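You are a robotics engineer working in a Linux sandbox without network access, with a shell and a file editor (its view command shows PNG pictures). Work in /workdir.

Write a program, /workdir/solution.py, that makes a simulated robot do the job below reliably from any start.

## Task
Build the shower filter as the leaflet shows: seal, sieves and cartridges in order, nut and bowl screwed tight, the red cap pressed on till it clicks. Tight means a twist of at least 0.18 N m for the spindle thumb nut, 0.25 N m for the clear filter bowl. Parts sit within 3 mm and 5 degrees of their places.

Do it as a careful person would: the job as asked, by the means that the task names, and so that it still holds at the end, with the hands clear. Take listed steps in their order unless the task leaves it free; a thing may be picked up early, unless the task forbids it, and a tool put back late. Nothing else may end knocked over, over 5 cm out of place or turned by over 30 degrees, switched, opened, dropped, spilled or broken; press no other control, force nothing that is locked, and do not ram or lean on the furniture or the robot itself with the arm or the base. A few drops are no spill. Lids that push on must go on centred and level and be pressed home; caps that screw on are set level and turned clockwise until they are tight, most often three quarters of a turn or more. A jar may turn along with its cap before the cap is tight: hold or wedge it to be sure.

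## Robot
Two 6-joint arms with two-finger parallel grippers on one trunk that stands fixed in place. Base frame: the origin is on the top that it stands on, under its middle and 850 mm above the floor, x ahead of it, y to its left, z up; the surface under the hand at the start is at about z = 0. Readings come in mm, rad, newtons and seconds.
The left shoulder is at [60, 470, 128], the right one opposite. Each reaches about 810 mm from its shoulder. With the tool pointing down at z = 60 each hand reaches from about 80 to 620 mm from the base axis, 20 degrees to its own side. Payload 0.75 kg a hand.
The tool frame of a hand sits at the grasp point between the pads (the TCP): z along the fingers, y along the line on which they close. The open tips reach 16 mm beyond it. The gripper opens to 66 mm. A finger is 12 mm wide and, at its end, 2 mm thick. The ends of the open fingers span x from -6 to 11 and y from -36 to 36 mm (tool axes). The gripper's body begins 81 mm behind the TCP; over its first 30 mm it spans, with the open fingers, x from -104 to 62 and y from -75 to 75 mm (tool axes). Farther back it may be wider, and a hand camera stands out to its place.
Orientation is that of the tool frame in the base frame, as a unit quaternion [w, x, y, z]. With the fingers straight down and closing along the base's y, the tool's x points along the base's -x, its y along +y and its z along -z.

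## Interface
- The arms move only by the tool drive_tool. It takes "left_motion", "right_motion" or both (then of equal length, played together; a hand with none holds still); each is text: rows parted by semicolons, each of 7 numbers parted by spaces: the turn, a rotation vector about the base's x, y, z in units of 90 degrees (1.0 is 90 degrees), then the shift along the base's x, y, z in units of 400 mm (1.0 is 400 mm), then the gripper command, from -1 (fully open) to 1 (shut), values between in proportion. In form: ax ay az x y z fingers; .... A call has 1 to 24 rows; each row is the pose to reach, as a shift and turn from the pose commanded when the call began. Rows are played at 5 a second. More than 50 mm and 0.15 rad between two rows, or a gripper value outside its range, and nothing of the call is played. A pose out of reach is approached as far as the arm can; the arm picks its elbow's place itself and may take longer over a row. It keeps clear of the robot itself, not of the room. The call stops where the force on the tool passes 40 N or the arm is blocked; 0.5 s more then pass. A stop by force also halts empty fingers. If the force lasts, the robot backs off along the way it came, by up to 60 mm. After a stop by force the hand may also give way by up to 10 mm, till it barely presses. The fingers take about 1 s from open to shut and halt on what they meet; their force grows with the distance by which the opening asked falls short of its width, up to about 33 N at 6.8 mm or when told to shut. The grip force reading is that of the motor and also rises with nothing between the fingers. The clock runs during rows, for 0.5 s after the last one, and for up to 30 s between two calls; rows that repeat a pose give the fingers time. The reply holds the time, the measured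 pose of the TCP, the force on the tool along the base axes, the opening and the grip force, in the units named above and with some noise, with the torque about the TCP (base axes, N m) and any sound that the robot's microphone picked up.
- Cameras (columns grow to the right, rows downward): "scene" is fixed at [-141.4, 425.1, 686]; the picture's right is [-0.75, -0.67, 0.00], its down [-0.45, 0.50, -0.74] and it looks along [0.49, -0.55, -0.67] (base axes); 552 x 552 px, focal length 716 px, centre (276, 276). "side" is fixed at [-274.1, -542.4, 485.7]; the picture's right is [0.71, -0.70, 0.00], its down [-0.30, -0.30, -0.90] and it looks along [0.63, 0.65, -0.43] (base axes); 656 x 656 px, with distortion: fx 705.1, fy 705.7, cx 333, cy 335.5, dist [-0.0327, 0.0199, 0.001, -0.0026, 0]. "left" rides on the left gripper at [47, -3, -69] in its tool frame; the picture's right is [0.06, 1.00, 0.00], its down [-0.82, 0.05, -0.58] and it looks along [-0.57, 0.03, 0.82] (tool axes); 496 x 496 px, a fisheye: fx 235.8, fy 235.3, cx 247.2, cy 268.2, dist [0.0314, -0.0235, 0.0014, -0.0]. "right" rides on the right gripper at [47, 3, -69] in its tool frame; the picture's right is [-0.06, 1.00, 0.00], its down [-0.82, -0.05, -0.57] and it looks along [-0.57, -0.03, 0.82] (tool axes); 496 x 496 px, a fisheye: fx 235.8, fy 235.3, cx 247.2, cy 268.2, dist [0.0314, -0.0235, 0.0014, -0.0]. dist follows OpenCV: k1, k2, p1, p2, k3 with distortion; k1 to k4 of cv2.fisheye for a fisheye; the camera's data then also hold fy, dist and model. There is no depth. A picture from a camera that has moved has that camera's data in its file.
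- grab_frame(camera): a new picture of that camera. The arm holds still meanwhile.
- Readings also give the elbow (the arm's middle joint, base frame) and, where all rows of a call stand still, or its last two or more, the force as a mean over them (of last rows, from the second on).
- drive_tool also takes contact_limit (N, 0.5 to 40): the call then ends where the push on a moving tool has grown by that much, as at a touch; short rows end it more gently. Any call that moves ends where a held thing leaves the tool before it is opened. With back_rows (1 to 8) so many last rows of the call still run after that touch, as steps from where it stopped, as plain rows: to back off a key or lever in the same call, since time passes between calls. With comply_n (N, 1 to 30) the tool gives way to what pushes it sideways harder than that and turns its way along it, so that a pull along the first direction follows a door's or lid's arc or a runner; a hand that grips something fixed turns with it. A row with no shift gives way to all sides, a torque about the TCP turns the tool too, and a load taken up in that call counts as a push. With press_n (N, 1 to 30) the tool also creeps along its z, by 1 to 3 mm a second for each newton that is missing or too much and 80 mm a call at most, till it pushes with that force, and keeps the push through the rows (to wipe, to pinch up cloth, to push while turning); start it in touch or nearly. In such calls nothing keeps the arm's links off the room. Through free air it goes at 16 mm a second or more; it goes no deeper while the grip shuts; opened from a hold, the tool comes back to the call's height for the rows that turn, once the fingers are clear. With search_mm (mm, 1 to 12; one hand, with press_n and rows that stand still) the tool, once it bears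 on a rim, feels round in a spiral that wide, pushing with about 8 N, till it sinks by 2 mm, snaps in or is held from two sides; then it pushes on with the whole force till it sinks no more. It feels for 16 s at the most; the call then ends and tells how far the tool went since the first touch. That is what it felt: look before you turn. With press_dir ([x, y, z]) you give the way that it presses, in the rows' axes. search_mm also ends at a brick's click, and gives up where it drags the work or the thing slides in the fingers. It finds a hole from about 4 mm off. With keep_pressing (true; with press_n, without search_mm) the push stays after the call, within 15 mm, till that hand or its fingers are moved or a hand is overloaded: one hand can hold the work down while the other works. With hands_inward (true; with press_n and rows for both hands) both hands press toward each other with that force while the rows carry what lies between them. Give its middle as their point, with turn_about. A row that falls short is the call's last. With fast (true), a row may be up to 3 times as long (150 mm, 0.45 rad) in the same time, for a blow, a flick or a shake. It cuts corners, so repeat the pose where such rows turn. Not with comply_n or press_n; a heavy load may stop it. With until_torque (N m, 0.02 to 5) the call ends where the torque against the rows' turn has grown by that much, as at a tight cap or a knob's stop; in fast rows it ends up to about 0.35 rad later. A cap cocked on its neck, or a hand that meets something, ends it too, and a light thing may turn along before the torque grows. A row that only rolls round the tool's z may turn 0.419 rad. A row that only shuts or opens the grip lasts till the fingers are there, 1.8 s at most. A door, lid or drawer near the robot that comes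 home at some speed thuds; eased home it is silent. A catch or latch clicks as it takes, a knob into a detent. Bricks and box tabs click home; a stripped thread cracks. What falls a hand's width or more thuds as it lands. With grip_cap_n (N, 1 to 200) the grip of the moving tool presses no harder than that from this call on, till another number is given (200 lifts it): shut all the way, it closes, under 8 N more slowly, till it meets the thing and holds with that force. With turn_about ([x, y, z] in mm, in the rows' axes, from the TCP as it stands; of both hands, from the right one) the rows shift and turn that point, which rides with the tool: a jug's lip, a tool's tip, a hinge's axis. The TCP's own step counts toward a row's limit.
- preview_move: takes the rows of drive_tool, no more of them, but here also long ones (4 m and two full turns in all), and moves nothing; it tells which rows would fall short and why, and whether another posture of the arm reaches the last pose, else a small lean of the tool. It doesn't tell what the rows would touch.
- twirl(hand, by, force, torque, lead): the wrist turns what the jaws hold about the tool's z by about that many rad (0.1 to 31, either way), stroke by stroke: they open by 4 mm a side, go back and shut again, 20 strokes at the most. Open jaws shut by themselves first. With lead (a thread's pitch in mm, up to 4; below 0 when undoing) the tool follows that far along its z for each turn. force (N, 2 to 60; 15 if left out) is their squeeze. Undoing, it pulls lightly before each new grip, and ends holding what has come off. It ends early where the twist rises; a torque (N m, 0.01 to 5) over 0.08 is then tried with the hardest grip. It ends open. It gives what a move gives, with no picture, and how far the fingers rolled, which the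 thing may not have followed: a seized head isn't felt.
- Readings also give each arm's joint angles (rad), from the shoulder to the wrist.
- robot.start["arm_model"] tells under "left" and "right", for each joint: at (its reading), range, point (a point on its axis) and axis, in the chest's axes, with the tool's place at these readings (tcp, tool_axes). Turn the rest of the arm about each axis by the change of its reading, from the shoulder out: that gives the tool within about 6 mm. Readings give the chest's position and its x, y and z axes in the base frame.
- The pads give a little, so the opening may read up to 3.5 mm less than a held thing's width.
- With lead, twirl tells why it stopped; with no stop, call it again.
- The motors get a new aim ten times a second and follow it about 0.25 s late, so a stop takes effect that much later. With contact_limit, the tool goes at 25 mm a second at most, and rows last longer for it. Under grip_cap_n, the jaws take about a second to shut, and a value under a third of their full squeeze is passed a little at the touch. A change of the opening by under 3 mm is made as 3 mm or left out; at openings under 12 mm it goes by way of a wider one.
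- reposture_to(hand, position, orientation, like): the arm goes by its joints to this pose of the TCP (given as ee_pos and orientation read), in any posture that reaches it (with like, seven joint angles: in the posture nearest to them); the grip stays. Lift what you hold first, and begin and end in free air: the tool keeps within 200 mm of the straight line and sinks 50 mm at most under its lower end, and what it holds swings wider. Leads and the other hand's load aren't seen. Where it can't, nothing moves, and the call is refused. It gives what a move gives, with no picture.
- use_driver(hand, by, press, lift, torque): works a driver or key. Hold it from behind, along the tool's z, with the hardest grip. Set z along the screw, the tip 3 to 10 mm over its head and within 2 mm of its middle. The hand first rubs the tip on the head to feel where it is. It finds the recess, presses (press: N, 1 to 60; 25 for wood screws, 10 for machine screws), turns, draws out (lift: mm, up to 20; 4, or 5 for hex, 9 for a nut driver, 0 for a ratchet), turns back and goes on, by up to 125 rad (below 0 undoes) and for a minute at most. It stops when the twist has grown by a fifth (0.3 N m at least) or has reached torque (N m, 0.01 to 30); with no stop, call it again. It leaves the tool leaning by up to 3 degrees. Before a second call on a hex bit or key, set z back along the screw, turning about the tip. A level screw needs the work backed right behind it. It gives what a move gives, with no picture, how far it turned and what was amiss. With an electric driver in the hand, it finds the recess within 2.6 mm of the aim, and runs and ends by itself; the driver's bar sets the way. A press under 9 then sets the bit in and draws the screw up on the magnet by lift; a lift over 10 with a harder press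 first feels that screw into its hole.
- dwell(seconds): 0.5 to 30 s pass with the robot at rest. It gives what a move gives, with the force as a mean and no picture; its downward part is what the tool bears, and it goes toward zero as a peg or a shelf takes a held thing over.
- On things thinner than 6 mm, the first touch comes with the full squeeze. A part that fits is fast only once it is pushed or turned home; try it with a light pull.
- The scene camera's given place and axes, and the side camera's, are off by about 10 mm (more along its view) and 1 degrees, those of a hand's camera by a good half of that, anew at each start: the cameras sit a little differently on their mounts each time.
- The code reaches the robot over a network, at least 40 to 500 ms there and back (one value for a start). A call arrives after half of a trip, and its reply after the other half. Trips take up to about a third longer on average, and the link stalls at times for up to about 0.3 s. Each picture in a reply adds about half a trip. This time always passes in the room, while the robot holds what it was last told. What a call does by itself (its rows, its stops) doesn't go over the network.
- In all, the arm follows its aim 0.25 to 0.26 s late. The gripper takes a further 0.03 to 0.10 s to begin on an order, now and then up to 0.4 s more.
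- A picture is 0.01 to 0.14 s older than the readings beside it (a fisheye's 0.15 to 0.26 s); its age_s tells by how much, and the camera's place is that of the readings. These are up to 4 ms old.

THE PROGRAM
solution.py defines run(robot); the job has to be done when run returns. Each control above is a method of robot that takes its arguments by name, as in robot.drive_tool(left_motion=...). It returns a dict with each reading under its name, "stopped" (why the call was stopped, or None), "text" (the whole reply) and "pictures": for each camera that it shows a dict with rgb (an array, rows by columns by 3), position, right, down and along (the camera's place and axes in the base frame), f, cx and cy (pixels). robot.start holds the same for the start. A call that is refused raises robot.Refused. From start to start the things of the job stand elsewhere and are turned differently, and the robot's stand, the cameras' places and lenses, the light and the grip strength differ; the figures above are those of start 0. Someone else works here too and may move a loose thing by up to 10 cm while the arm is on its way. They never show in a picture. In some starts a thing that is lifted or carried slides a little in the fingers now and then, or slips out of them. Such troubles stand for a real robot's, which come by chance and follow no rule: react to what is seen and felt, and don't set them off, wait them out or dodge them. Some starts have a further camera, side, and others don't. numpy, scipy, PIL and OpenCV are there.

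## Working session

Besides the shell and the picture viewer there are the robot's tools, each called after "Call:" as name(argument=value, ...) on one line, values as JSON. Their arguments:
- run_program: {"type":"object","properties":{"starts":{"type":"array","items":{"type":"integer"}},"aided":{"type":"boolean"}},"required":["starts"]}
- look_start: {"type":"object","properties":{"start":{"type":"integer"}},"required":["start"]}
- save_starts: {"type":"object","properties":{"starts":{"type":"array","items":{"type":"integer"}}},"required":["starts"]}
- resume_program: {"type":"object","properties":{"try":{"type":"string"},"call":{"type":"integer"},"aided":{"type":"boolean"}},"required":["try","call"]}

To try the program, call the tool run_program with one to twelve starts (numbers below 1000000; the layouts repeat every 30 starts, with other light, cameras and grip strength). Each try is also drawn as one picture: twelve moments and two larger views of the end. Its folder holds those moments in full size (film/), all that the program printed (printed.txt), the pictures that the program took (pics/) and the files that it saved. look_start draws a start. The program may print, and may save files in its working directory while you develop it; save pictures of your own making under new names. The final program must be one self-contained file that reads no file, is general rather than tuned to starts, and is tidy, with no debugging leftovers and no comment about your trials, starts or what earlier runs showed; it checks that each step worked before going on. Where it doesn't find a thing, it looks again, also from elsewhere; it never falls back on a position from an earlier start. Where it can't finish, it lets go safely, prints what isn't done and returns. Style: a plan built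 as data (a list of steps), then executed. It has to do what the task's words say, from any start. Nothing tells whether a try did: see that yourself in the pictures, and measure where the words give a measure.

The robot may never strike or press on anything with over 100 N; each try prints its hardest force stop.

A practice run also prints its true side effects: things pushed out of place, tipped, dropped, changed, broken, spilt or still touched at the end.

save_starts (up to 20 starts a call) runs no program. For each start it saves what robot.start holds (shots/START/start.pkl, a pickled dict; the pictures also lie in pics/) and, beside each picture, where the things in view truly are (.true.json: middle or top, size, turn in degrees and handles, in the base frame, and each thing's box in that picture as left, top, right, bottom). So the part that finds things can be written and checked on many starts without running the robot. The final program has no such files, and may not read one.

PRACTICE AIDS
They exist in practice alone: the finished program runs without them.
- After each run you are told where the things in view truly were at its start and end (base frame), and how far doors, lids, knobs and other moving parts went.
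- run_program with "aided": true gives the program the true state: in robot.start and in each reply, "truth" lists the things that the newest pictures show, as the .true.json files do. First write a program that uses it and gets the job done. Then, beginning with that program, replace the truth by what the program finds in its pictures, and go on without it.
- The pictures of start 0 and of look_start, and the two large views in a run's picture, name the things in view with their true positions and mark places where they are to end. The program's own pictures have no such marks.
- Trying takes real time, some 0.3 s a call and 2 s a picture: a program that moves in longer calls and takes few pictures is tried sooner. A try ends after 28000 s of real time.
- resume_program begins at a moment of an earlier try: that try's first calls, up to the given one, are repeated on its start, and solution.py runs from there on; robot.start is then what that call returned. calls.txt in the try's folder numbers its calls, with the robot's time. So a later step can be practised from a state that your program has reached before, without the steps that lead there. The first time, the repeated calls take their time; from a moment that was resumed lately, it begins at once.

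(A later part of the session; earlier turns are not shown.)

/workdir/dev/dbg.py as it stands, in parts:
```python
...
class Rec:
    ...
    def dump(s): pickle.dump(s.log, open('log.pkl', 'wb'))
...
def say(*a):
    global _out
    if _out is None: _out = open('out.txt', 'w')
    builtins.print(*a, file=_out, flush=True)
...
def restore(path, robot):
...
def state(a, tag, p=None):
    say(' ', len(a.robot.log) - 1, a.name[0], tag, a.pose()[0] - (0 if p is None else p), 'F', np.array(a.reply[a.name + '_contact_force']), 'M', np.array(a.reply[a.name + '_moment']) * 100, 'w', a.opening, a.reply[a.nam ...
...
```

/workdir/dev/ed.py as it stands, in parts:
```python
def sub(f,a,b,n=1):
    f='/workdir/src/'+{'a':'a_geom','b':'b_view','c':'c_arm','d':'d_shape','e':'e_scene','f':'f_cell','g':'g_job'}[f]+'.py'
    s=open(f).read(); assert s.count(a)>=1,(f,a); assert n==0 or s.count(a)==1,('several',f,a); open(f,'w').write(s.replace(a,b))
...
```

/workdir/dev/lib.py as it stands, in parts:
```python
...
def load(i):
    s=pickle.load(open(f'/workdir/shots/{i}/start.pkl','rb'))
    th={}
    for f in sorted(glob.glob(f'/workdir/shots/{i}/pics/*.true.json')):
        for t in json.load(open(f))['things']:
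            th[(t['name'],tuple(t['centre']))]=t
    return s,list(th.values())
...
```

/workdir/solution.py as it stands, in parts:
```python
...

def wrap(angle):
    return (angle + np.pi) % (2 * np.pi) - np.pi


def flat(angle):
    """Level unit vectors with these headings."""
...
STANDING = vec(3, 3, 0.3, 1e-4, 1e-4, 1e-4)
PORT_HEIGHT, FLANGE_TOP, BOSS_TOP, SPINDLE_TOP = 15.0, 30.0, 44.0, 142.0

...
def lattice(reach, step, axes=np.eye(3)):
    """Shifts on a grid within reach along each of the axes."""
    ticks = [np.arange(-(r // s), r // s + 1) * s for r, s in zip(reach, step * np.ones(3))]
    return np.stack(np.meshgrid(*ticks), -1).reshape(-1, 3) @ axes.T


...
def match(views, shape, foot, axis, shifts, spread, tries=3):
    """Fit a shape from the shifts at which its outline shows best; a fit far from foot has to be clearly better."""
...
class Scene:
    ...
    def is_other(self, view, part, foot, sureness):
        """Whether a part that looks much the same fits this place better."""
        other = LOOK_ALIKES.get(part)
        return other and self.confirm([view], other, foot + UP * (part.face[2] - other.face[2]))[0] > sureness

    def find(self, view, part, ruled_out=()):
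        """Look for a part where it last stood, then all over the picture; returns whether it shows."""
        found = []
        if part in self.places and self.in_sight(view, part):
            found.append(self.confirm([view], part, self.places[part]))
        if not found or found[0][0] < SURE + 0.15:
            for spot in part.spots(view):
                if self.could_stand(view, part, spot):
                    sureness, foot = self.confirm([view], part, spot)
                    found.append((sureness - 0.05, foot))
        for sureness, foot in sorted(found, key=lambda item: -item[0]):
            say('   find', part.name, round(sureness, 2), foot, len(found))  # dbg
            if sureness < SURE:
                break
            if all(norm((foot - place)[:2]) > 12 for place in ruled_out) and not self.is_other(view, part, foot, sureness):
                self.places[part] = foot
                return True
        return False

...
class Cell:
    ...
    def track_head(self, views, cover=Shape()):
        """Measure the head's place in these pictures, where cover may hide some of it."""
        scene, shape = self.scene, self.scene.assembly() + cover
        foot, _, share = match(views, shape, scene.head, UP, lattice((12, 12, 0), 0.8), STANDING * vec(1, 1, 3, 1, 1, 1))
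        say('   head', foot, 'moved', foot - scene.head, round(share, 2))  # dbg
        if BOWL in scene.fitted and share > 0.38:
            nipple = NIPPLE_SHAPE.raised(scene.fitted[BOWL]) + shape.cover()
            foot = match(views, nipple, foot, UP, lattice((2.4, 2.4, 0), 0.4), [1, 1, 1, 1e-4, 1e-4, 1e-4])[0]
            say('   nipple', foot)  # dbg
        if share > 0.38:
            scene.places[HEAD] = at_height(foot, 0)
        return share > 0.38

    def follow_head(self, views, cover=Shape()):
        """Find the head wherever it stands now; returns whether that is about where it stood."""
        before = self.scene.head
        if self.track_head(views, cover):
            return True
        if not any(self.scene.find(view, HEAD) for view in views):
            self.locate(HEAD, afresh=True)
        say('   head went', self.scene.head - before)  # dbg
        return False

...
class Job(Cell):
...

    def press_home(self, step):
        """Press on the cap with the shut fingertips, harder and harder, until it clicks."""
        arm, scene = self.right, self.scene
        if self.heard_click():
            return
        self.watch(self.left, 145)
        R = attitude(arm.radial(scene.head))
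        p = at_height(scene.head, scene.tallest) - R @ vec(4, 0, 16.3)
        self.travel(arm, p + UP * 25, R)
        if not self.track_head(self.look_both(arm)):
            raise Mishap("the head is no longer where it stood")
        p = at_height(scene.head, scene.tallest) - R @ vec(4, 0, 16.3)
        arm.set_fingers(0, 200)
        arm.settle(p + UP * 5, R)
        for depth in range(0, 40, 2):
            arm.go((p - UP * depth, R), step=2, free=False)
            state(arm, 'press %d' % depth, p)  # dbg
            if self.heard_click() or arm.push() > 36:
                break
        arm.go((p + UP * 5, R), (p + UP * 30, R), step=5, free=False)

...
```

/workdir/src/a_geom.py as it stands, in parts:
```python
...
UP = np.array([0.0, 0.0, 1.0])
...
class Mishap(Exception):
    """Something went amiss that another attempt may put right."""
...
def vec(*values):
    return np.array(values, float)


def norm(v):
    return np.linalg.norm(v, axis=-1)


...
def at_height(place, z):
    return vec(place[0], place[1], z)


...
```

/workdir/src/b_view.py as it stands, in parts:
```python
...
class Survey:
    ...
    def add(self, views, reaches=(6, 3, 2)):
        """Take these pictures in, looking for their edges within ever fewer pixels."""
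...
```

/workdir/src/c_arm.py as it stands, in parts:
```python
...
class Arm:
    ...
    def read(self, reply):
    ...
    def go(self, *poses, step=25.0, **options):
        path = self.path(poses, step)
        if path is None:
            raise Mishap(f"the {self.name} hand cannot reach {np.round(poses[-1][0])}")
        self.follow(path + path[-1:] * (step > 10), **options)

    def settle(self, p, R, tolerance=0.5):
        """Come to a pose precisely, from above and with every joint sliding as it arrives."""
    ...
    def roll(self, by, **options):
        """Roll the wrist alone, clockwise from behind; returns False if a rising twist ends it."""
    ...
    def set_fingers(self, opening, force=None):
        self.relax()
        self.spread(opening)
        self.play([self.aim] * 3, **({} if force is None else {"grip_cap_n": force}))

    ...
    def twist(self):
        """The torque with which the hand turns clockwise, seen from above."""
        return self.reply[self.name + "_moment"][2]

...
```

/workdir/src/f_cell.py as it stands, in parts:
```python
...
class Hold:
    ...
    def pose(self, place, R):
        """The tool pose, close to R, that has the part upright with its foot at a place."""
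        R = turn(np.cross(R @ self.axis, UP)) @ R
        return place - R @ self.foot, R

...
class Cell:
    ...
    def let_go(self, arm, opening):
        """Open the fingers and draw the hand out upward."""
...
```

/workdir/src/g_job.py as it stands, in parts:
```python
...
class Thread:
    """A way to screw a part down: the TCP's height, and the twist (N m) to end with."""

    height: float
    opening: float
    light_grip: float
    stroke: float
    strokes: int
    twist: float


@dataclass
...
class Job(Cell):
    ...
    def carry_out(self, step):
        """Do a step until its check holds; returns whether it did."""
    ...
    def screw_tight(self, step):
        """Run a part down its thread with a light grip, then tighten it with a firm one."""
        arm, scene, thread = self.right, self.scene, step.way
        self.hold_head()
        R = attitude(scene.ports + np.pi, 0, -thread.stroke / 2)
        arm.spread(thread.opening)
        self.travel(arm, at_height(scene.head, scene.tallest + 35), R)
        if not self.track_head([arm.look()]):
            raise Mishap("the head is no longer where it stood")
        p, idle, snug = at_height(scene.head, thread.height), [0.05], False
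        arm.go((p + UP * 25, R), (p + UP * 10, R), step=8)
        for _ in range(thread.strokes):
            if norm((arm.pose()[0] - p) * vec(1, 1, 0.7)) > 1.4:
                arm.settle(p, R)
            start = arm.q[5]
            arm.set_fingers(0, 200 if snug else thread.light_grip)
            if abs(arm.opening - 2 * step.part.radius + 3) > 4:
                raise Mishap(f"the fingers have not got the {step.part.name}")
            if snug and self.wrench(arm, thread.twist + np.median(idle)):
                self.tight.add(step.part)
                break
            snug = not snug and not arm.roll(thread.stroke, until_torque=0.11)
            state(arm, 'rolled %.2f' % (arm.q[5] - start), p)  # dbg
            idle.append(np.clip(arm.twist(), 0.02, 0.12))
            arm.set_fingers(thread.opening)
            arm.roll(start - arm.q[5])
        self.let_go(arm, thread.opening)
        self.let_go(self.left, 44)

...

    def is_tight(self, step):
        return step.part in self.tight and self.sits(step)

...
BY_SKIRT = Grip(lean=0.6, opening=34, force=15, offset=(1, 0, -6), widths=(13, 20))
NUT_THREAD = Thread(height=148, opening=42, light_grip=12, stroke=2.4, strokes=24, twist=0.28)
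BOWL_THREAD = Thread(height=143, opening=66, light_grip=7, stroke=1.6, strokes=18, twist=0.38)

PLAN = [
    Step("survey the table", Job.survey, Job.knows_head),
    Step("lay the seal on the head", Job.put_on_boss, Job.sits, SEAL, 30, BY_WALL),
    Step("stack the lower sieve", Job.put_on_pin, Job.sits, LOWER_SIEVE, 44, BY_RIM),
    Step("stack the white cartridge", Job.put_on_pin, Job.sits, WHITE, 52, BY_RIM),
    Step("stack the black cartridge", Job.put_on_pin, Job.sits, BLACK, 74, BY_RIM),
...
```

```bash
cd /workdir; rm -rf /tmp/src_bak4; cp -r src /tmp/src_bak4; cat dev/ed.py; python3 - <<'EOF'
import re
p='/workdir/src/g_job.py'; s=open(p).read()
a=s.index("        p, idle, snug = at_height(scene.head, thread.height), [0.05], False"); b=s.index("    def is_tight(self, step):")
s=s[:a]+'''        p, idle = at_height(scene.head, thread.height), [0.05]
        arm.go((p + UP * 25, R), (p + UP * 10, R), step=8)
        for _ in range(thread.strokes):
            if norm((arm.pose()[0] - p) * vec(1, 1, 0.7)) > 1.4:
                arm.settle(p, R)
            start = arm.q[5]
            arm.set_fingers(0, thread.light_grip)
            if abs(arm.opening - 2 * step.part.radius + 3) > 4:
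                raise Mishap(f"the fingers have not got the {step.part.name}")
            if arm.roll(thread.stroke, until_torque=0.11):
                idle.append(np.clip(arm.twist(), 0.02, 0.12))
            elif self.wrench(arm, thread, np.median(idle)) > thread.enough:
                self.tight.add(step.part)
                break
            state(arm, 'rolled %.2f' % (arm.q[5] - start), p)  # dbg
            arm.set_fingers(thread.opening)
            arm.roll(start - arm.q[5])
        self.let_go(arm, thread.opening)
        self.let_go(self.left, 44)

    def wrench(self, arm, thread, idle):
        """Turn on by small steps with a firm grip; returns the most twist beyond the wrist's idle friction.

        It ends at an ample twist, or where the fingers slip and the twist is enough.
        """
        arm.set_fingers(0, 200)
        opening, twists, means = arm.opening, [0.0] * 3, []
        for _ in range(45):
            arm.roll(0.02)
            twists.append(arm.twist() - idle)
            means.append(np.mean(twists[-4:]))
            slipping = max(means) > max(thread.enough, *means[-5:])
            if means[-1] > thread.ample or slipping or abs(arm.opening - opening) > 2.5:
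                break
        say('  twists', round(idle, 3), round(max(means), 3), opening, arm.opening, arm.reply['right_grip_force'], np.round(twists[3:], 2).tolist(), arm.heard)  # dbg
        return max(means)

'''+s[b:]
s=s.replace('''    """A way to screw a part down: the TCP's height, and the twist (N m) to end with."""
''','''    """A way to screw a part down: the TCP's height, the strokes, and the twists (N m) that are enough and ample."""
''').replace('''    strokes: int
    twist: float
''','''    strokes: int
    enough: float
    ample: float
''').replace("strokes=24, twist=0.28)","strokes=24, enough=0.22, ample=0.27)").replace("strokes=18, twist=0.38)","strokes=18, enough=0.31, ample=0.36)")
open(p,'w').write(s)
EOF
cat > dev/e42.py <<'EOF'

def run(robot):
    robot = Rec(robot)
    import glob
    ck = None
    for d in glob.glob('/workdir/runs/041_start11[35]'):
        log = pickle.load(open(d + '/log.pkl', 'rb'))
        n = int([l for l in open(d + '/out.txt') if l.startswith('CHECKPOINT s8')][0].split()[2])
        if np.allclose(log[n][2]['right_ee_pos'], robot.start['right_ee_pos'], atol=0.5): ck = d
    say(ck)
    job = restore(ck + '/ck_s8.pkl', robot)
    for a in job.arms: a.read(robot.start)
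    for step in PLAN[8:11]:
        if not job.carry_out(step): break
    robot.dump()
EOF
./mk dev/e42.py; grep "CHECKPOINT s8" runs/041_start11[35]/out.txt
```

```text
def sub(f,a,b,n=1):
    f='/workdir/src/'+{'a':'a_geom','b':'b_view','c':'c_arm','d':'d_shape','e':'e_scene','f':'f_cell','g':'g_job'}[f]+'.py'
    s=open(f).read(); assert s.count(a)>=1,(f,a); assert n==0 or s.count(a)==1,('several',f,a); open(f,'w').write(s.replace(a,b))
def between(f,a,b,new):
    f='/workdir/src/'+{'a':'a_geom','b':'b_view','c':'c_arm','d':'d_shape','e':'e_scene','f':'f_cell','g':'g_job'}[f]+'.py'
    s=open(f).read(); i=s.index(a); k=s.index(b,i) if b else len(s); open(f,'w').write(s[:i]+new+s[k:])
runs/041_start113/out.txt:CHECKPOINT s8 397
runs/041_start115/out.txt:CHECKPOINT s8 451
```

Call:
resume_program(try="041_start113", call=397, aided=true)

```text
start 113: the program crashed; ended at 651 s after 0 calls; force stops 0; side effects: none; picture: runs/042_start113/film.png
truly, at the start (base frame, mm): filter head middle [284.0, -56.0, 71.0], turned -112.0 degrees; seal ring middle [265.0, -305.0, 14.0], turned -90.0 degrees; sieve disc middle [337.0, 190.0, 8.0], turned -90.0 degrees; sieve disc middle [337.0, 130.0, 8.0], turned -90.0 degrees; white floss cartridge middle [265.0, 99.0, 15.0], turned -90.0 degrees; black carbon cartridge middle [265.0, 221.0, 15.0], turned -90.0 degrees; orange bead cartridge middle [265.0, 160.0, 15.0], turned -90.0 degrees; spindle thumb nut middle [260.0, -215.0, 11.0], turned -90.0 degrees; clear filter bowl middle [332.0, -220.0, 69.0], turned -90.0 degrees; red vent cap middle [340.0, -305.0, 12.0], turned -90.0 degrees; shower filter leaflet middle [550.0, -50.0, 133.0], turned -90.0 degrees; filter parts tray middle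 [300.0, -260.0, 6.0], turned -90.0 degrees; cartridge tray middle [300.0, 160.0, 6.0], turned -90.0 degrees
truly, at the end (base frame, mm): filter head middle [282.0, -49.0, 71.0], turned -113.0 degrees; seal ring middle [281.0, -49.0, 33.0], turned -34.0 degrees; sieve disc middle [282.0, -49.0, 122.0], turned -90.0 degrees; sieve disc middle [282.0, -49.0, 48.0], turned -89.0 degrees; white floss cartridge middle [282.0, -49.0, 63.0], turned -62.0 degrees; black carbon cartridge middle [282.0, -49.0, 85.0], turned -54.0 degrees; orange bead cartridge middle [282.0, -49.0, 107.0], turned -119.0 degrees; spindle thumb nut middle [282.0, -49.0, 140.0], turned -73.0 degrees; clear filter bowl middle [331.0, -224.0, 69.0], turned -89.0 degrees; red vent cap middle [340.0, -309.0, 12.0], turned -89.0 degrees; cartridge tray middle [300.0, 160.0, 6.0], turned -90.0 degrees; filter parts tray middle [300.0, -264.0, 6.0], turned -89.0 degrees; shower filter leaflet middle [550.0, -50.0, 133.0], turned -90.0 degrees
Traceback (most recent call last):
  File "solution.py", line 1627, in run
    if np.allclose(log[n][2]['right_ee_pos'], robot.start['right_ee_pos'], atol=0.5): ck = d
                   ~~~~~~~~~^^^^^^^^^^^^^^^^
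KeyError: 'right_ee_pos'
```

Call:
resume_program(try="041_start115", call=451, aided=true)

```text
start 115: the program crashed; ended at 728 s after 0 calls; force stops 0; side effects: none; picture: runs/043_start115/film.png
truly, at the start (base frame, mm): filter head middle [294.0, -64.0, 71.0], turned -88.0 degrees; seal ring middle [258.0, -292.0, 14.0], turned -91.0 degrees; sieve disc middle [337.0, 190.0, 8.0], turned -90.0 degrees; sieve disc middle [337.0, 130.0, 8.0], turned -90.0 degrees; white floss cartridge middle [265.0, 99.0, 15.0], turned -90.0 degrees; black carbon cartridge middle [265.0, 221.0, 15.0], turned -90.0 degrees; orange bead cartridge middle [265.0, 160.0, 15.0], turned -90.0 degrees; spindle thumb nut middle [255.0, -202.0, 11.0], turned -91.0 degrees; clear filter bowl middle [327.0, -209.0, 69.0], turned -91.0 degrees; red vent cap middle [333.0, -294.0, 12.0], turned -91.0 degrees; cartridge tray middle [300.0, 160.0, 6.0], turned -90.0 degrees; filter parts tray middle [294.0, -248.0, 6.0], turned -91.0 degrees; shower filter leaflet middle [550.0, -50.0, 133.0], turned -90.0 degrees
truly, at the end (base frame, mm): filter head middle [293.0, -56.0, 71.0], turned -87.0 degrees; seal ring middle [292.0, -57.0, 33.0], turned -43.0 degrees; sieve disc middle [293.0, -56.0, 122.0], turned -89.0 degrees; sieve disc middle [293.0, -56.0, 48.0], turned -88.0 degrees; white floss cartridge middle [293.0, -56.0, 63.0], turned -43.0 degrees; black carbon cartridge middle [293.0, -56.0, 85.0], turned -46.0 degrees; orange bead cartridge middle [293.0, -57.0, 107.0], turned -134.0 degrees; spindle thumb nut middle [293.0, -56.0, 140.0], turned -76.0 degrees; clear filter bowl middle [327.0, -209.0, 69.0], turned -91.0 degrees; red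 vent cap middle [333.0, -294.0, 12.0], turned -91.0 degrees; cartridge tray middle [297.0, 159.0, 6.0], turned -90.0 degrees; filter parts tray middle [294.0, -248.0, 6.0], turned -91.0 degrees; shower filter leaflet middle [550.0, -50.0, 133.0], turned -90.0 degrees
Traceback (most recent call last):
  File "solution.py", line 1627, in run
    if np.allclose(log[n][2]['right_ee_pos'], robot.start['right_ee_pos'], atol=0.5): ck = d
                   ~~~~~~~~~^^^^^^^^^^^^^^^^
KeyError: 'right_ee_pos'
```

```bash
cd /workdir; sed -i "s/np.allclose(log\[n\]\[2\]/np.allclose(log[n - 1][2]/" dev/e42.py; ./mk dev/e42.py; sed -n 395,399p runs/041_start113/calls.txt | cut -c1-100; python3 - <<'EOF'
import pickle
for d,n in (('113',397),('115',451)):
    log=pickle.load(open('/workdir/runs/041_start%s/log.pkl'%d,'rb'))
    print([(i,log[i][0],'right_ee_pos' in log[i][2]) for i in range(n-2,n+2)])
EOF
```

```text
395 649.1 s grab_frame
396 650.5 s dwell
397 650.8 s grab_frame
398 652.9 s dwell
399 653.1 s grab_frame
[(395, 'grab_frame', False), (396, 'dwell', True), (397, 'grab_frame', False), (398, 'dwell', True)]
[(449, 'grab_frame', False), (450, 'dwell', True), (451, 'grab_frame', False), (452, 'dwell', True)]
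```

Call:
resume_program(try="041_start113", call=396, aided=true)

```text
start 113: the program ran to its end; ended at 1438 s after 369 calls; force stops 0; side effects: none; picture: runs/044_start113/film.png
truly, at the start (base frame, mm): filter head middle [284.0, -56.0, 71.0], turned -112.0 degrees; seal ring middle [265.0, -305.0, 14.0], turned -90.0 degrees; sieve disc middle [337.0, 190.0, 8.0], turned -90.0 degrees; sieve disc middle [337.0, 130.0, 8.0], turned -90.0 degrees; white floss cartridge middle [265.0, 99.0, 15.0], turned -90.0 degrees; black carbon cartridge middle [265.0, 221.0, 15.0], turned -90.0 degrees; orange bead cartridge middle [265.0, 160.0, 15.0], turned -90.0 degrees; spindle thumb nut middle [260.0, -215.0, 11.0], turned -90.0 degrees; clear filter bowl middle [332.0, -220.0, 69.0], turned -90.0 degrees; red vent cap middle [340.0, -305.0, 12.0], turned -90.0 degrees; shower filter leaflet middle [550.0, -50.0, 133.0], turned -90.0 degrees; filter parts tray middle [300.0, -260.0, 6.0], turned -90.0 degrees; cartridge tray middle [300.0, 160.0, 6.0], turned -90.0 degrees
truly, at the end (base frame, mm): filter head middle [278.0, -48.0, 71.0], turned -122.0 degrees; seal ring middle [278.0, -47.0, 33.0], turned -43.0 degrees; sieve disc middle [278.0, -48.0, 122.0], turned -104.0 degrees; sieve disc middle [279.0, -47.0, 48.0], turned -98.0 degrees; white floss cartridge middle [279.0, -47.0, 63.0], turned -72.0 degrees; black carbon cartridge middle [278.0, -48.0, 85.0], turned -66.0 degrees; orange bead cartridge middle [279.0, -48.0, 107.0], turned -131.0 degrees; spindle thumb nut middle [278.0, -48.0, 133.0], turned -90.0 degrees; clear filter bowl middle [278.0, -48.0, 100.0], turned 75.0 degrees; red vent cap middle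 [340.0, -309.0, 12.0], turned -89.0 degrees; cartridge tray middle [300.0, 160.0, 6.0], turned -90.0 degrees; filter parts tray middle [300.0, -264.0, 6.0], turned -89.0 degrees; shower filter leaflet middle [550.0, -50.0, 133.0], turned -90.0 degrees
```

Call:
resume_program(try="041_start115", call=450, aided=true)

```text
start 115: the program ran to its end; ended at 1446 s after 341 calls; force stops 0; side effects: none; picture: runs/045_start115/film.png
truly, at the start (base frame, mm): filter head middle [294.0, -64.0, 71.0], turned -88.0 degrees; seal ring middle [258.0, -292.0, 14.0], turned -91.0 degrees; sieve disc middle [337.0, 190.0, 8.0], turned -90.0 degrees; sieve disc middle [337.0, 130.0, 8.0], turned -90.0 degrees; white floss cartridge middle [265.0, 99.0, 15.0], turned -90.0 degrees; black carbon cartridge middle [265.0, 221.0, 15.0], turned -90.0 degrees; orange bead cartridge middle [265.0, 160.0, 15.0], turned -90.0 degrees; spindle thumb nut middle [255.0, -202.0, 11.0], turned -91.0 degrees; clear filter bowl middle [327.0, -209.0, 69.0], turned -91.0 degrees; red vent cap middle [333.0, -294.0, 12.0], turned -91.0 degrees; cartridge tray middle [300.0, 160.0, 6.0], turned -90.0 degrees; filter parts tray middle [294.0, -248.0, 6.0], turned -91.0 degrees; shower filter leaflet middle [550.0, -50.0, 133.0], turned -90.0 degrees
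truly, at the end (base frame, mm): filter head middle [294.0, -59.0, 71.0], turned -87.0 degrees; seal ring middle [293.0, -60.0, 32.0], turned -43.0 degrees; sieve disc middle [294.0, -59.0, 122.0], turned -93.0 degrees; sieve disc middle [294.0, -59.0, 48.0], turned -88.0 degrees; white floss cartridge middle [294.0, -59.0, 63.0], turned -44.0 degrees; black carbon cartridge middle [294.0, -59.0, 85.0], turned -48.0 degrees; orange bead cartridge middle [294.0, -59.0, 107.0], turned -137.0 degrees; spindle thumb nut middle [294.0, -59.0, 133.0], turned -83.0 degrees; clear filter bowl middle [294.0, -59.0, 100.0], turned 78.0 degrees; red vent cap middle [333.0, -294.0, 12.0], turned -91.0 degrees; cartridge tray middle [297.0, 159.0, 6.0], turned -90.0 degrees; filter parts tray middle [294.0, -248.0, 6.0], turned -91.0 degrees; shower filter leaflet middle [550.0, -50.0, 133.0], turned -90.0 degrees
```

```bash
cd /workdir; for d in runs/044_start113 runs/045_start115; do echo == $d; grep -v "rolled 2.[34]\|^   head\|in hand" $d/out.txt | cut -c1-330; done
```

```text
== runs/044_start113
/workdir/runs/041_start113
STEP screw the nut tight 0
  11 l holding, ports -115 [-1.2  0.7 -2.5] F [-1.9  2.4 -0.1] M [-1. -5. 12.] w 23.7 20.1  
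STOPPED 135 stopped in row 18 (right hand): the torque grew by the amount asked; the commanded pose is now the measured one
  twists 0.05 0.278 24.2 24.2 19.7 [0.04, 0.11, 0.1, 0.13, 0.14, 0.14, 0.15, 0.2, 0.22, 0.21, 0.17, 0.21, 0.18, 0.19, 0.27, 0.26, 0.29, 0.29] 
  sits thumb nut [-0.1 -0.1  0.9] [-1.5  0.6 57.3] 0.61 0.58
   truth filter head [281.0, -48.0, 71.0] [0.0, 142.0] yaw -115.0 tilt 0 
   truth spindle thumb nut [281.0, -48.0, 133.0] [126.0, 140.0] yaw -83.0 tilt 0 
STEP set the bowl on the head 0
   find red cap 0.82 [ 339.3 -311.3    4. ] 1
   find bowl 0.74 [ 330.8 -226.1    4. ] 1
  close up bowl [ 330.1 -226.4    4. ] [-0.6 -0.3  0. ] 0.7
  185 r down [ 0.6  0.  -0.3] F [0.4 0.4 2.7] M [-9. 13.  2.] w 65.9 0.2  
  187 r shut [ 0.8  0.3 -0.4] F [-0.6 -0.2  0.1] M [  9. -11.   1.] w 51.7 13.6  
  swing 1.1102230246251565e-16
  off [-0.5  0.8  0.7] tilt [-0.1 -0.2 57.3]
  208 r z 132 [-0.1  0.5  0.8] F [4.4 7.9 2.3] M [-11.  11.   2.] w 51.7 13.7  
  209 r z 114 [ 0.3 -0.9  1.2] F [3.5 6.4 1.1] M [-9.  0.  3.] w 51.7 13.5  
  210 r z 96 [1.1 0.6 0.5] F [4.1 7.5 1.2] M [-10.  10.   3.] w 51.7 13.6  
  211 r z 78 [-0.   0.2 -0.2] F [3.5 7.  0.7] M [-11.   6.   2.] w 51.7 13.6  
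  212 r z 60 [1.4 1.2 2.7] F [0.6 0.6 1.5] M [-10.   5.  -4.] w 51.7 13.1  
  off [ 2.1  1.6 -1.1] tilt [-0.5 -0.6 57.3]
  off [1.6 0.3 0.6] tilt [-0.5 -0.3 57.3]
  off [ 0.2  0.3 -0.1] tilt [-0.1 -0.2 57.3]
  240 r drop 4 [0.6 0.3 0.9] F [1.2 3.3 0.7] M [-13.   3.  -1.] w 51.5 13.0  
  241 r drop 7 [ 0.4 -0.5  0.4] F [2.6 3.8 8.3] M [-13.  13.   0.] w 51.5 13.0  
   nipple [282.5 -53.3   2.2]
  sits bowl [-0.5  0.8  1.5] [ 1.  -1.7 57.3] 0.68 0.06
   truth filter head [281.0, -48.0, 71.0] [0.0, 142.0] yaw -115.0 tilt 0 
   truth clear filter bowl [283.0, -53.0, 108.0] [42.0, 174.0] yaw -92.0 tilt 2 
STEP screw the bowl tight 0
   nipple [280.9 -50.9   1. ]
  262 l holding, ports -116 [ 0.3  1.1 -1.3] F [-1.3  2.   0.5] M [10.  4.  1.] w 23.7 19.6  
   nipple [280.6 -50.2   1.3]
  272 r rolled 1.60 [-0.5 -0.5 -0.3] F [-1.3 -5.  -0.4] M [16. -1.  4.] w 52.6 5.5  
  278 r rolled 1.60 [ 0.4 -0.1  1. ] F [-2.3 -4.1 -0.3] M [21.  6.  0.] w 53.0 5.6  
  284 r rolled 1.59 [ 0.4 -0.3  1.7] F [ 0.3 -1.9 -0.7] M [10.  9.  5.] w 53.1 5.9  
  293 r rolled 1.59 [ 0.1 -0.7 -0.3] F [-0.6 -0.9 -0.6] M [ 8. 10.  6.] w 53.1 5.3  
  299 r rolled 1.59 [ 0.3 -0.7  1.4] F [-0.1 -2.  -0.6] M [8. 9. 8.] w 53.1 5.9  
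  306 r rolled 1.59 [ 0.1 -1.   0.1] F [-0.7 -2.8 -3.7] M [18. -2.  1.] w 53.3 5.7  
  312 r rolled 1.59 [-0.5 -1.2  1.4] F [ 1.6  2.9 -0.2] M [5. 9. 5.] w 53.3 5.7  
  321 r rolled 1.59 [ 0.2 -0.4 -0.2] F [-2.1 -3.2 -1.8] M [-1.  2.  6.] w 53.3 6.6  
  327 r rolled 1.59 [ 0.  -0.5  2.2] F [-0.8 -0.4  0. ] M [ 6. 11.  5.] w 53.4 5.6  
STOPPED 340 stopped in row 12 (right hand): the torque grew by the amount asked; the commanded pose is now the measured one
  twists 0.05 0.345 52.8 52.5 18.3 [0.07, 0.16, 0.21, 0.25, 0.27, 0.29, 0.33, 0.39, 0.37, 0.26, 0.24, 0.35, 0.39, 0.23] 
   nipple [278.9 -49.5   0.8]
  sits bowl [-0.4  0.1  0.9] [ 0.1  0.  57.3] 0.77 0.07
   truth filter head [278.0, -48.0, 71.0] [0.0, 142.0] yaw -122.0 tilt 0 
   truth clear filter bowl [278.0, -48.0, 100.0] [35.0, 164.0] yaw 75.0 tilt 0 
== runs/045_start115
/workdir/runs/041_start115
STEP screw the nut tight 0
  12 l holding, ports -87 [ 0.2  0.8 -0.7] F [-0.8  2.2 -0.1] M [-3.  3.  1.] w 23.7 21.3  
STOPPED 133 stopped in row 16 (right hand): the torque grew by the amount asked; the commanded pose is now the measured one
  twists 0.03 0.29 24.2 24.2 21.7 [0.1, 0.12, 0.11, 0.15, 0.13, 0.2, 0.19, 0.21, 0.19, 0.23, 0.2, 0.22, 0.26, 0.23, 0.24, 0.27, 0.29, 0.36] 
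  sits thumb nut [-0.4 -0.   0.9] [ 1.4 -0.1 57.3] 0.72 0.52
   truth filter head [293.0, -57.0, 71.0] [0.0, 142.0] yaw -87.0 tilt 0 
   truth spindle thumb nut [293.0, -57.0, 133.0] [126.0, 140.0] yaw -84.0 tilt 0 
STEP set the bowl on the head 0
   find red cap 0.78 [ 335.6 -292.7    4. ] 1
   find bowl 0.63 [ 329.5 -207.6    4. ] 5
  close up bowl [ 329.2 -207.9    4. ] [-0.3 -0.3  0. ] 0.6
  178 r down [0.9 0.5 0.3] F [0.8 0.  3. ] M [-10.  11.  -4.] w 66.0 0.0  
  180 r shut [1.  0.7 0.4] F [-2.2 -1.2 -0.5] M [ 9. -7.  6.] w 51.3 14.0  
  swing 1.1102230246251565e-16
  off [-0.3 -0.3 -0.6] tilt [ 0.2 -0.  57.3]
  202 r z 131 [-0.1  0.6 -1.5] F [4.7 7.5 2.4] M [-10.   5.   2.] w 51.3 13.2  
  203 r z 113 [ 0.6  1.2 -1.3] F [2.9 7.7 2. ] M [-10.   8.   1.] w 51.3 13.3  
  204 r z 95 [ 0.5  0.7 -0.2] F [4.7 7.9 0.6] M [-13.   1.   2.] w 51.3 13.4  
  205 r z 78 [-0.2 -0.1  0. ] F [4.2 6.8 1.7] M [-11.   3.   3.] w 51.3 12.7  
  206 r z 60 [0.3 0.8 3.7] F [1.5 0.8 1.6] M [-15.   3.   1.] w 51.3 13.2  
  off [-0.3 -0.6 -0.4] tilt [ 0.2 -0.1 57.3]
  217 r drop 4 [ 0.7  0.5 -0.3] F [0.1 0.7 1.8] M [-10.   5.   1.] w 51.3 13.3  
  218 r drop 7 [-0.4 -0.8 -0.6] F [ 1.6  3.6 -1.4] M [-21.   8.   2.] w 51.5 13.0  
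   nipple [293.6 -55.6   0.7]
  sits bowl [-0.1 -0.1  0.8] [ 0.  -0.  57.3] 0.84 0.16
   truth filter head [292.0, -57.0, 71.0] [0.0, 142.0] yaw -87.0 tilt 0 
   truth clear filter bowl [292.0, -57.0, 107.0] [43.0, 172.0] yaw -98.0 tilt 0 
STEP screw the bowl tight 0
   nipple [293.5 -55.5   0.7]
  240 l holding, ports -88 [-0.   1.3 -1.8] F [-0.8  1.8  0.4] M [ 2. -2.  8.] w 23.5 21.9  
   nipple [294.8 -55.8  -0.1]
  251 r rolled 1.59 [-1.3 -0.9 -0.6] F [-2.  -3.3  0.3] M [-2.  1.  8.] w 52.9 5.9  
  257 r rolled 1.59 [-0.9 -0.7  0.7] F [-1.8 -3.8 -0.5] M [11. -3.  9.] w 53.1 6.4  
  263 r rolled 1.59 [-0.   0.1  0.9] F [-3.3 -5.6  0.3] M [11.  1.  8.] w 53.1 6.1  
  274 r rolled 1.59 [ 0.3 -0.4  1.1] F [-2.2 -4.9 -2.4] M [12. -7.  7.] w 53.4 6.2  
  283 r rolled 1.59 [-0.2 -0.7 -0.1] F [ 0.1  0.2 -0.2] M [12.  5.  3.] w 53.4 6.0  
  289 r rolled 1.58 [-0.5 -1.  -0.6] F [-1.2 -4.6 -1.7] M [19. -8.  6.] w 53.4 6.8  
  295 r rolled 1.59 [-0.1 -1.1  0.3] F [-2.5 -3.   0.1] M [-7. 10.  3.] w 53.4 5.9  
  301 r rolled 1.59 [-0.4 -1.5 -0.8] F [-1.3 -4.2 -0.5] M [10. -1.  7.] w 53.4 6.4  
  309 r rolled 1.59 [ 0.1 -1.  -0.5] F [-2.2 -2.6  0.7] M [7. 5. 7.] w 53.4 6.6  
STOPPED 318 stopped in row 12 (right hand): the torque grew by the amount asked; the commanded pose is now the measured one
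  twists 0.07 0.415 52.9 52.9 21.7 [0.18, 0.25, 0.17, 0.09, 0.25, 0.38, 0.47, 0.56] 
   nipple [295.5 -57.8   0.5]
  sits bowl [ 0.2 -0.3  0.7] [-0.1  0.1 57.3] 0.79 0.13
   truth filter head [294.0, -59.0, 71.0] [0.0, 142.0] yaw -87.0 tilt 0 
   truth clear filter bowl [294.0, -59.0, 100.0] [35.0, 164.0] yaw 78.0 tilt 0 
```

```bash
cd /workdir; cat > fin <<'EOF'
#!/bin/bash
cd /workdir; cat src/*.py | grep -v '# dbg' > solution.py; python3 -m py_compile solution.py
EOF
chmod +x fin; ./fin; wc -l solution.py; python3 -m pyflakes solution.py 2>&1 | head; awk 'length>120{print FILENAME": "FNR": "length}' solution.py; python3 - <<'EOF'
import ast,re,collections
s=open('/workdir/solution.py').read(); t=ast.parse(s)
names=set()
for n in ast.walk(t):
    if isinstance(n,(ast.FunctionDef,ast.ClassDef)): names.add(n.name)
    if isinstance(n,ast.Name) and isinstance(n.ctx,ast.Store): names.add(n.id)
    if isinstance(n,ast.Attribute) and isinstance(n.ctx,ast.Store): names.add(n.attr)
print('once:',[n for n in sorted(names) if len(re.findall(r'\b'+n+r'\b',s))<2])
for f in ast.walk(t):
    if isinstance(f,ast.FunctionDef):
        st={n.id for n in ast.walk(f) if isinstance(n,ast.Name) and isinstance(n.ctx,ast.Store)}|{a.arg for a in f.args.args}
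        ld={n.id for n in ast.walk(f) if isinstance(n,ast.Name) and isinstance(n.ctx,ast.Load)}
        u=st-ld-{'_','self'}
        if u: print(f.name,u)
import builtins
ld={n.id for n in ast.walk(t) if isinstance(n,ast.Name) and isinstance(n.ctx,ast.Load)}
args={a.arg for n in ast.walk(t) if isinstance(n,ast.arguments) for a in n.args+n.kwonlyargs+[x for x in (n.vararg,n.kwarg) if x]}
print('undefined:',ld-names-args-set(dir(builtins))-{'np','cv2','Rotation','dataclass','replace','trouble'})
EOF
grep -n "#" solution.py | grep -v "# ----"
```

```text
1541 solution.py
python3.13: No module named pyflakes
solution.py: 906: 123
solution.py: 1119: 121
once: ['FLANGE_TOP', '__add__', 'wrap']
follow_head {'before'}
press_home {'step'}
undefined: set()
110:    SPREAD = vec(0.015, 0.01, 0.01, 0.05, 0.05, 0.05,      # joint zeros
111:                 *[0.007] * 6,                             # joint gains
112:                 3, 3, 3, 0.008, 0.008,                    # shift and tilt of the foot
113:                 1, 1, 1, 0.005, 0.005, 0.005)             # shift and twist of the camera mount
```

```bash
cd /workdir/dev; python3 - <<'EOF'
from ed import *
sub('a','''def wrap(angle):
    return (angle + np.pi) % (2 * np.pi) - np.pi


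''','')
sub('d','PORT_HEIGHT, FLANGE_TOP, BOSS_TOP, SPINDLE_TOP = 15.0, 30.0, 44.0, 142.0','PORT_HEIGHT, BOSS_TOP, SPINDLE_TOP = 15.0, 44.0, 142.0')
sub('f','''        before = self.scene.head
''','''        before = self.scene.head  # dbg
''')
sub('g','def press_home(self, step):','def press_home(self, _):')
sub('e','''            if all(norm((foot - place)[:2]) > 12 for place in ruled_out) and not self.is_other(view, part, foot, sureness):
''','''            untried = all(norm((foot - place)[:2]) > 12 for place in ruled_out)
            if untried and not self.is_other(view, part, foot, sureness):
''')
sub('f','''        foot, _, share = match(views, shape, scene.head, UP, lattice((12, 12, 0), 0.8), STANDING * vec(1, 1, 3, 1, 1, 1))
''','''        spread = STANDING * vec(1, 1, 3, 1, 1, 1)
        foot, _, share = match(views, shape, scene.head, UP, lattice((12, 12, 0), 0.8), spread)
''')
EOF
cd ..; ./fin; awk 'length>120{print FILENAME": "FNR": "length}' solution.py; grep -n "say(\|state(\|truth\|dbg\|Rec(" solution.py; cp solution.py /tmp/final_v1.py
```

```text
(no output)
```

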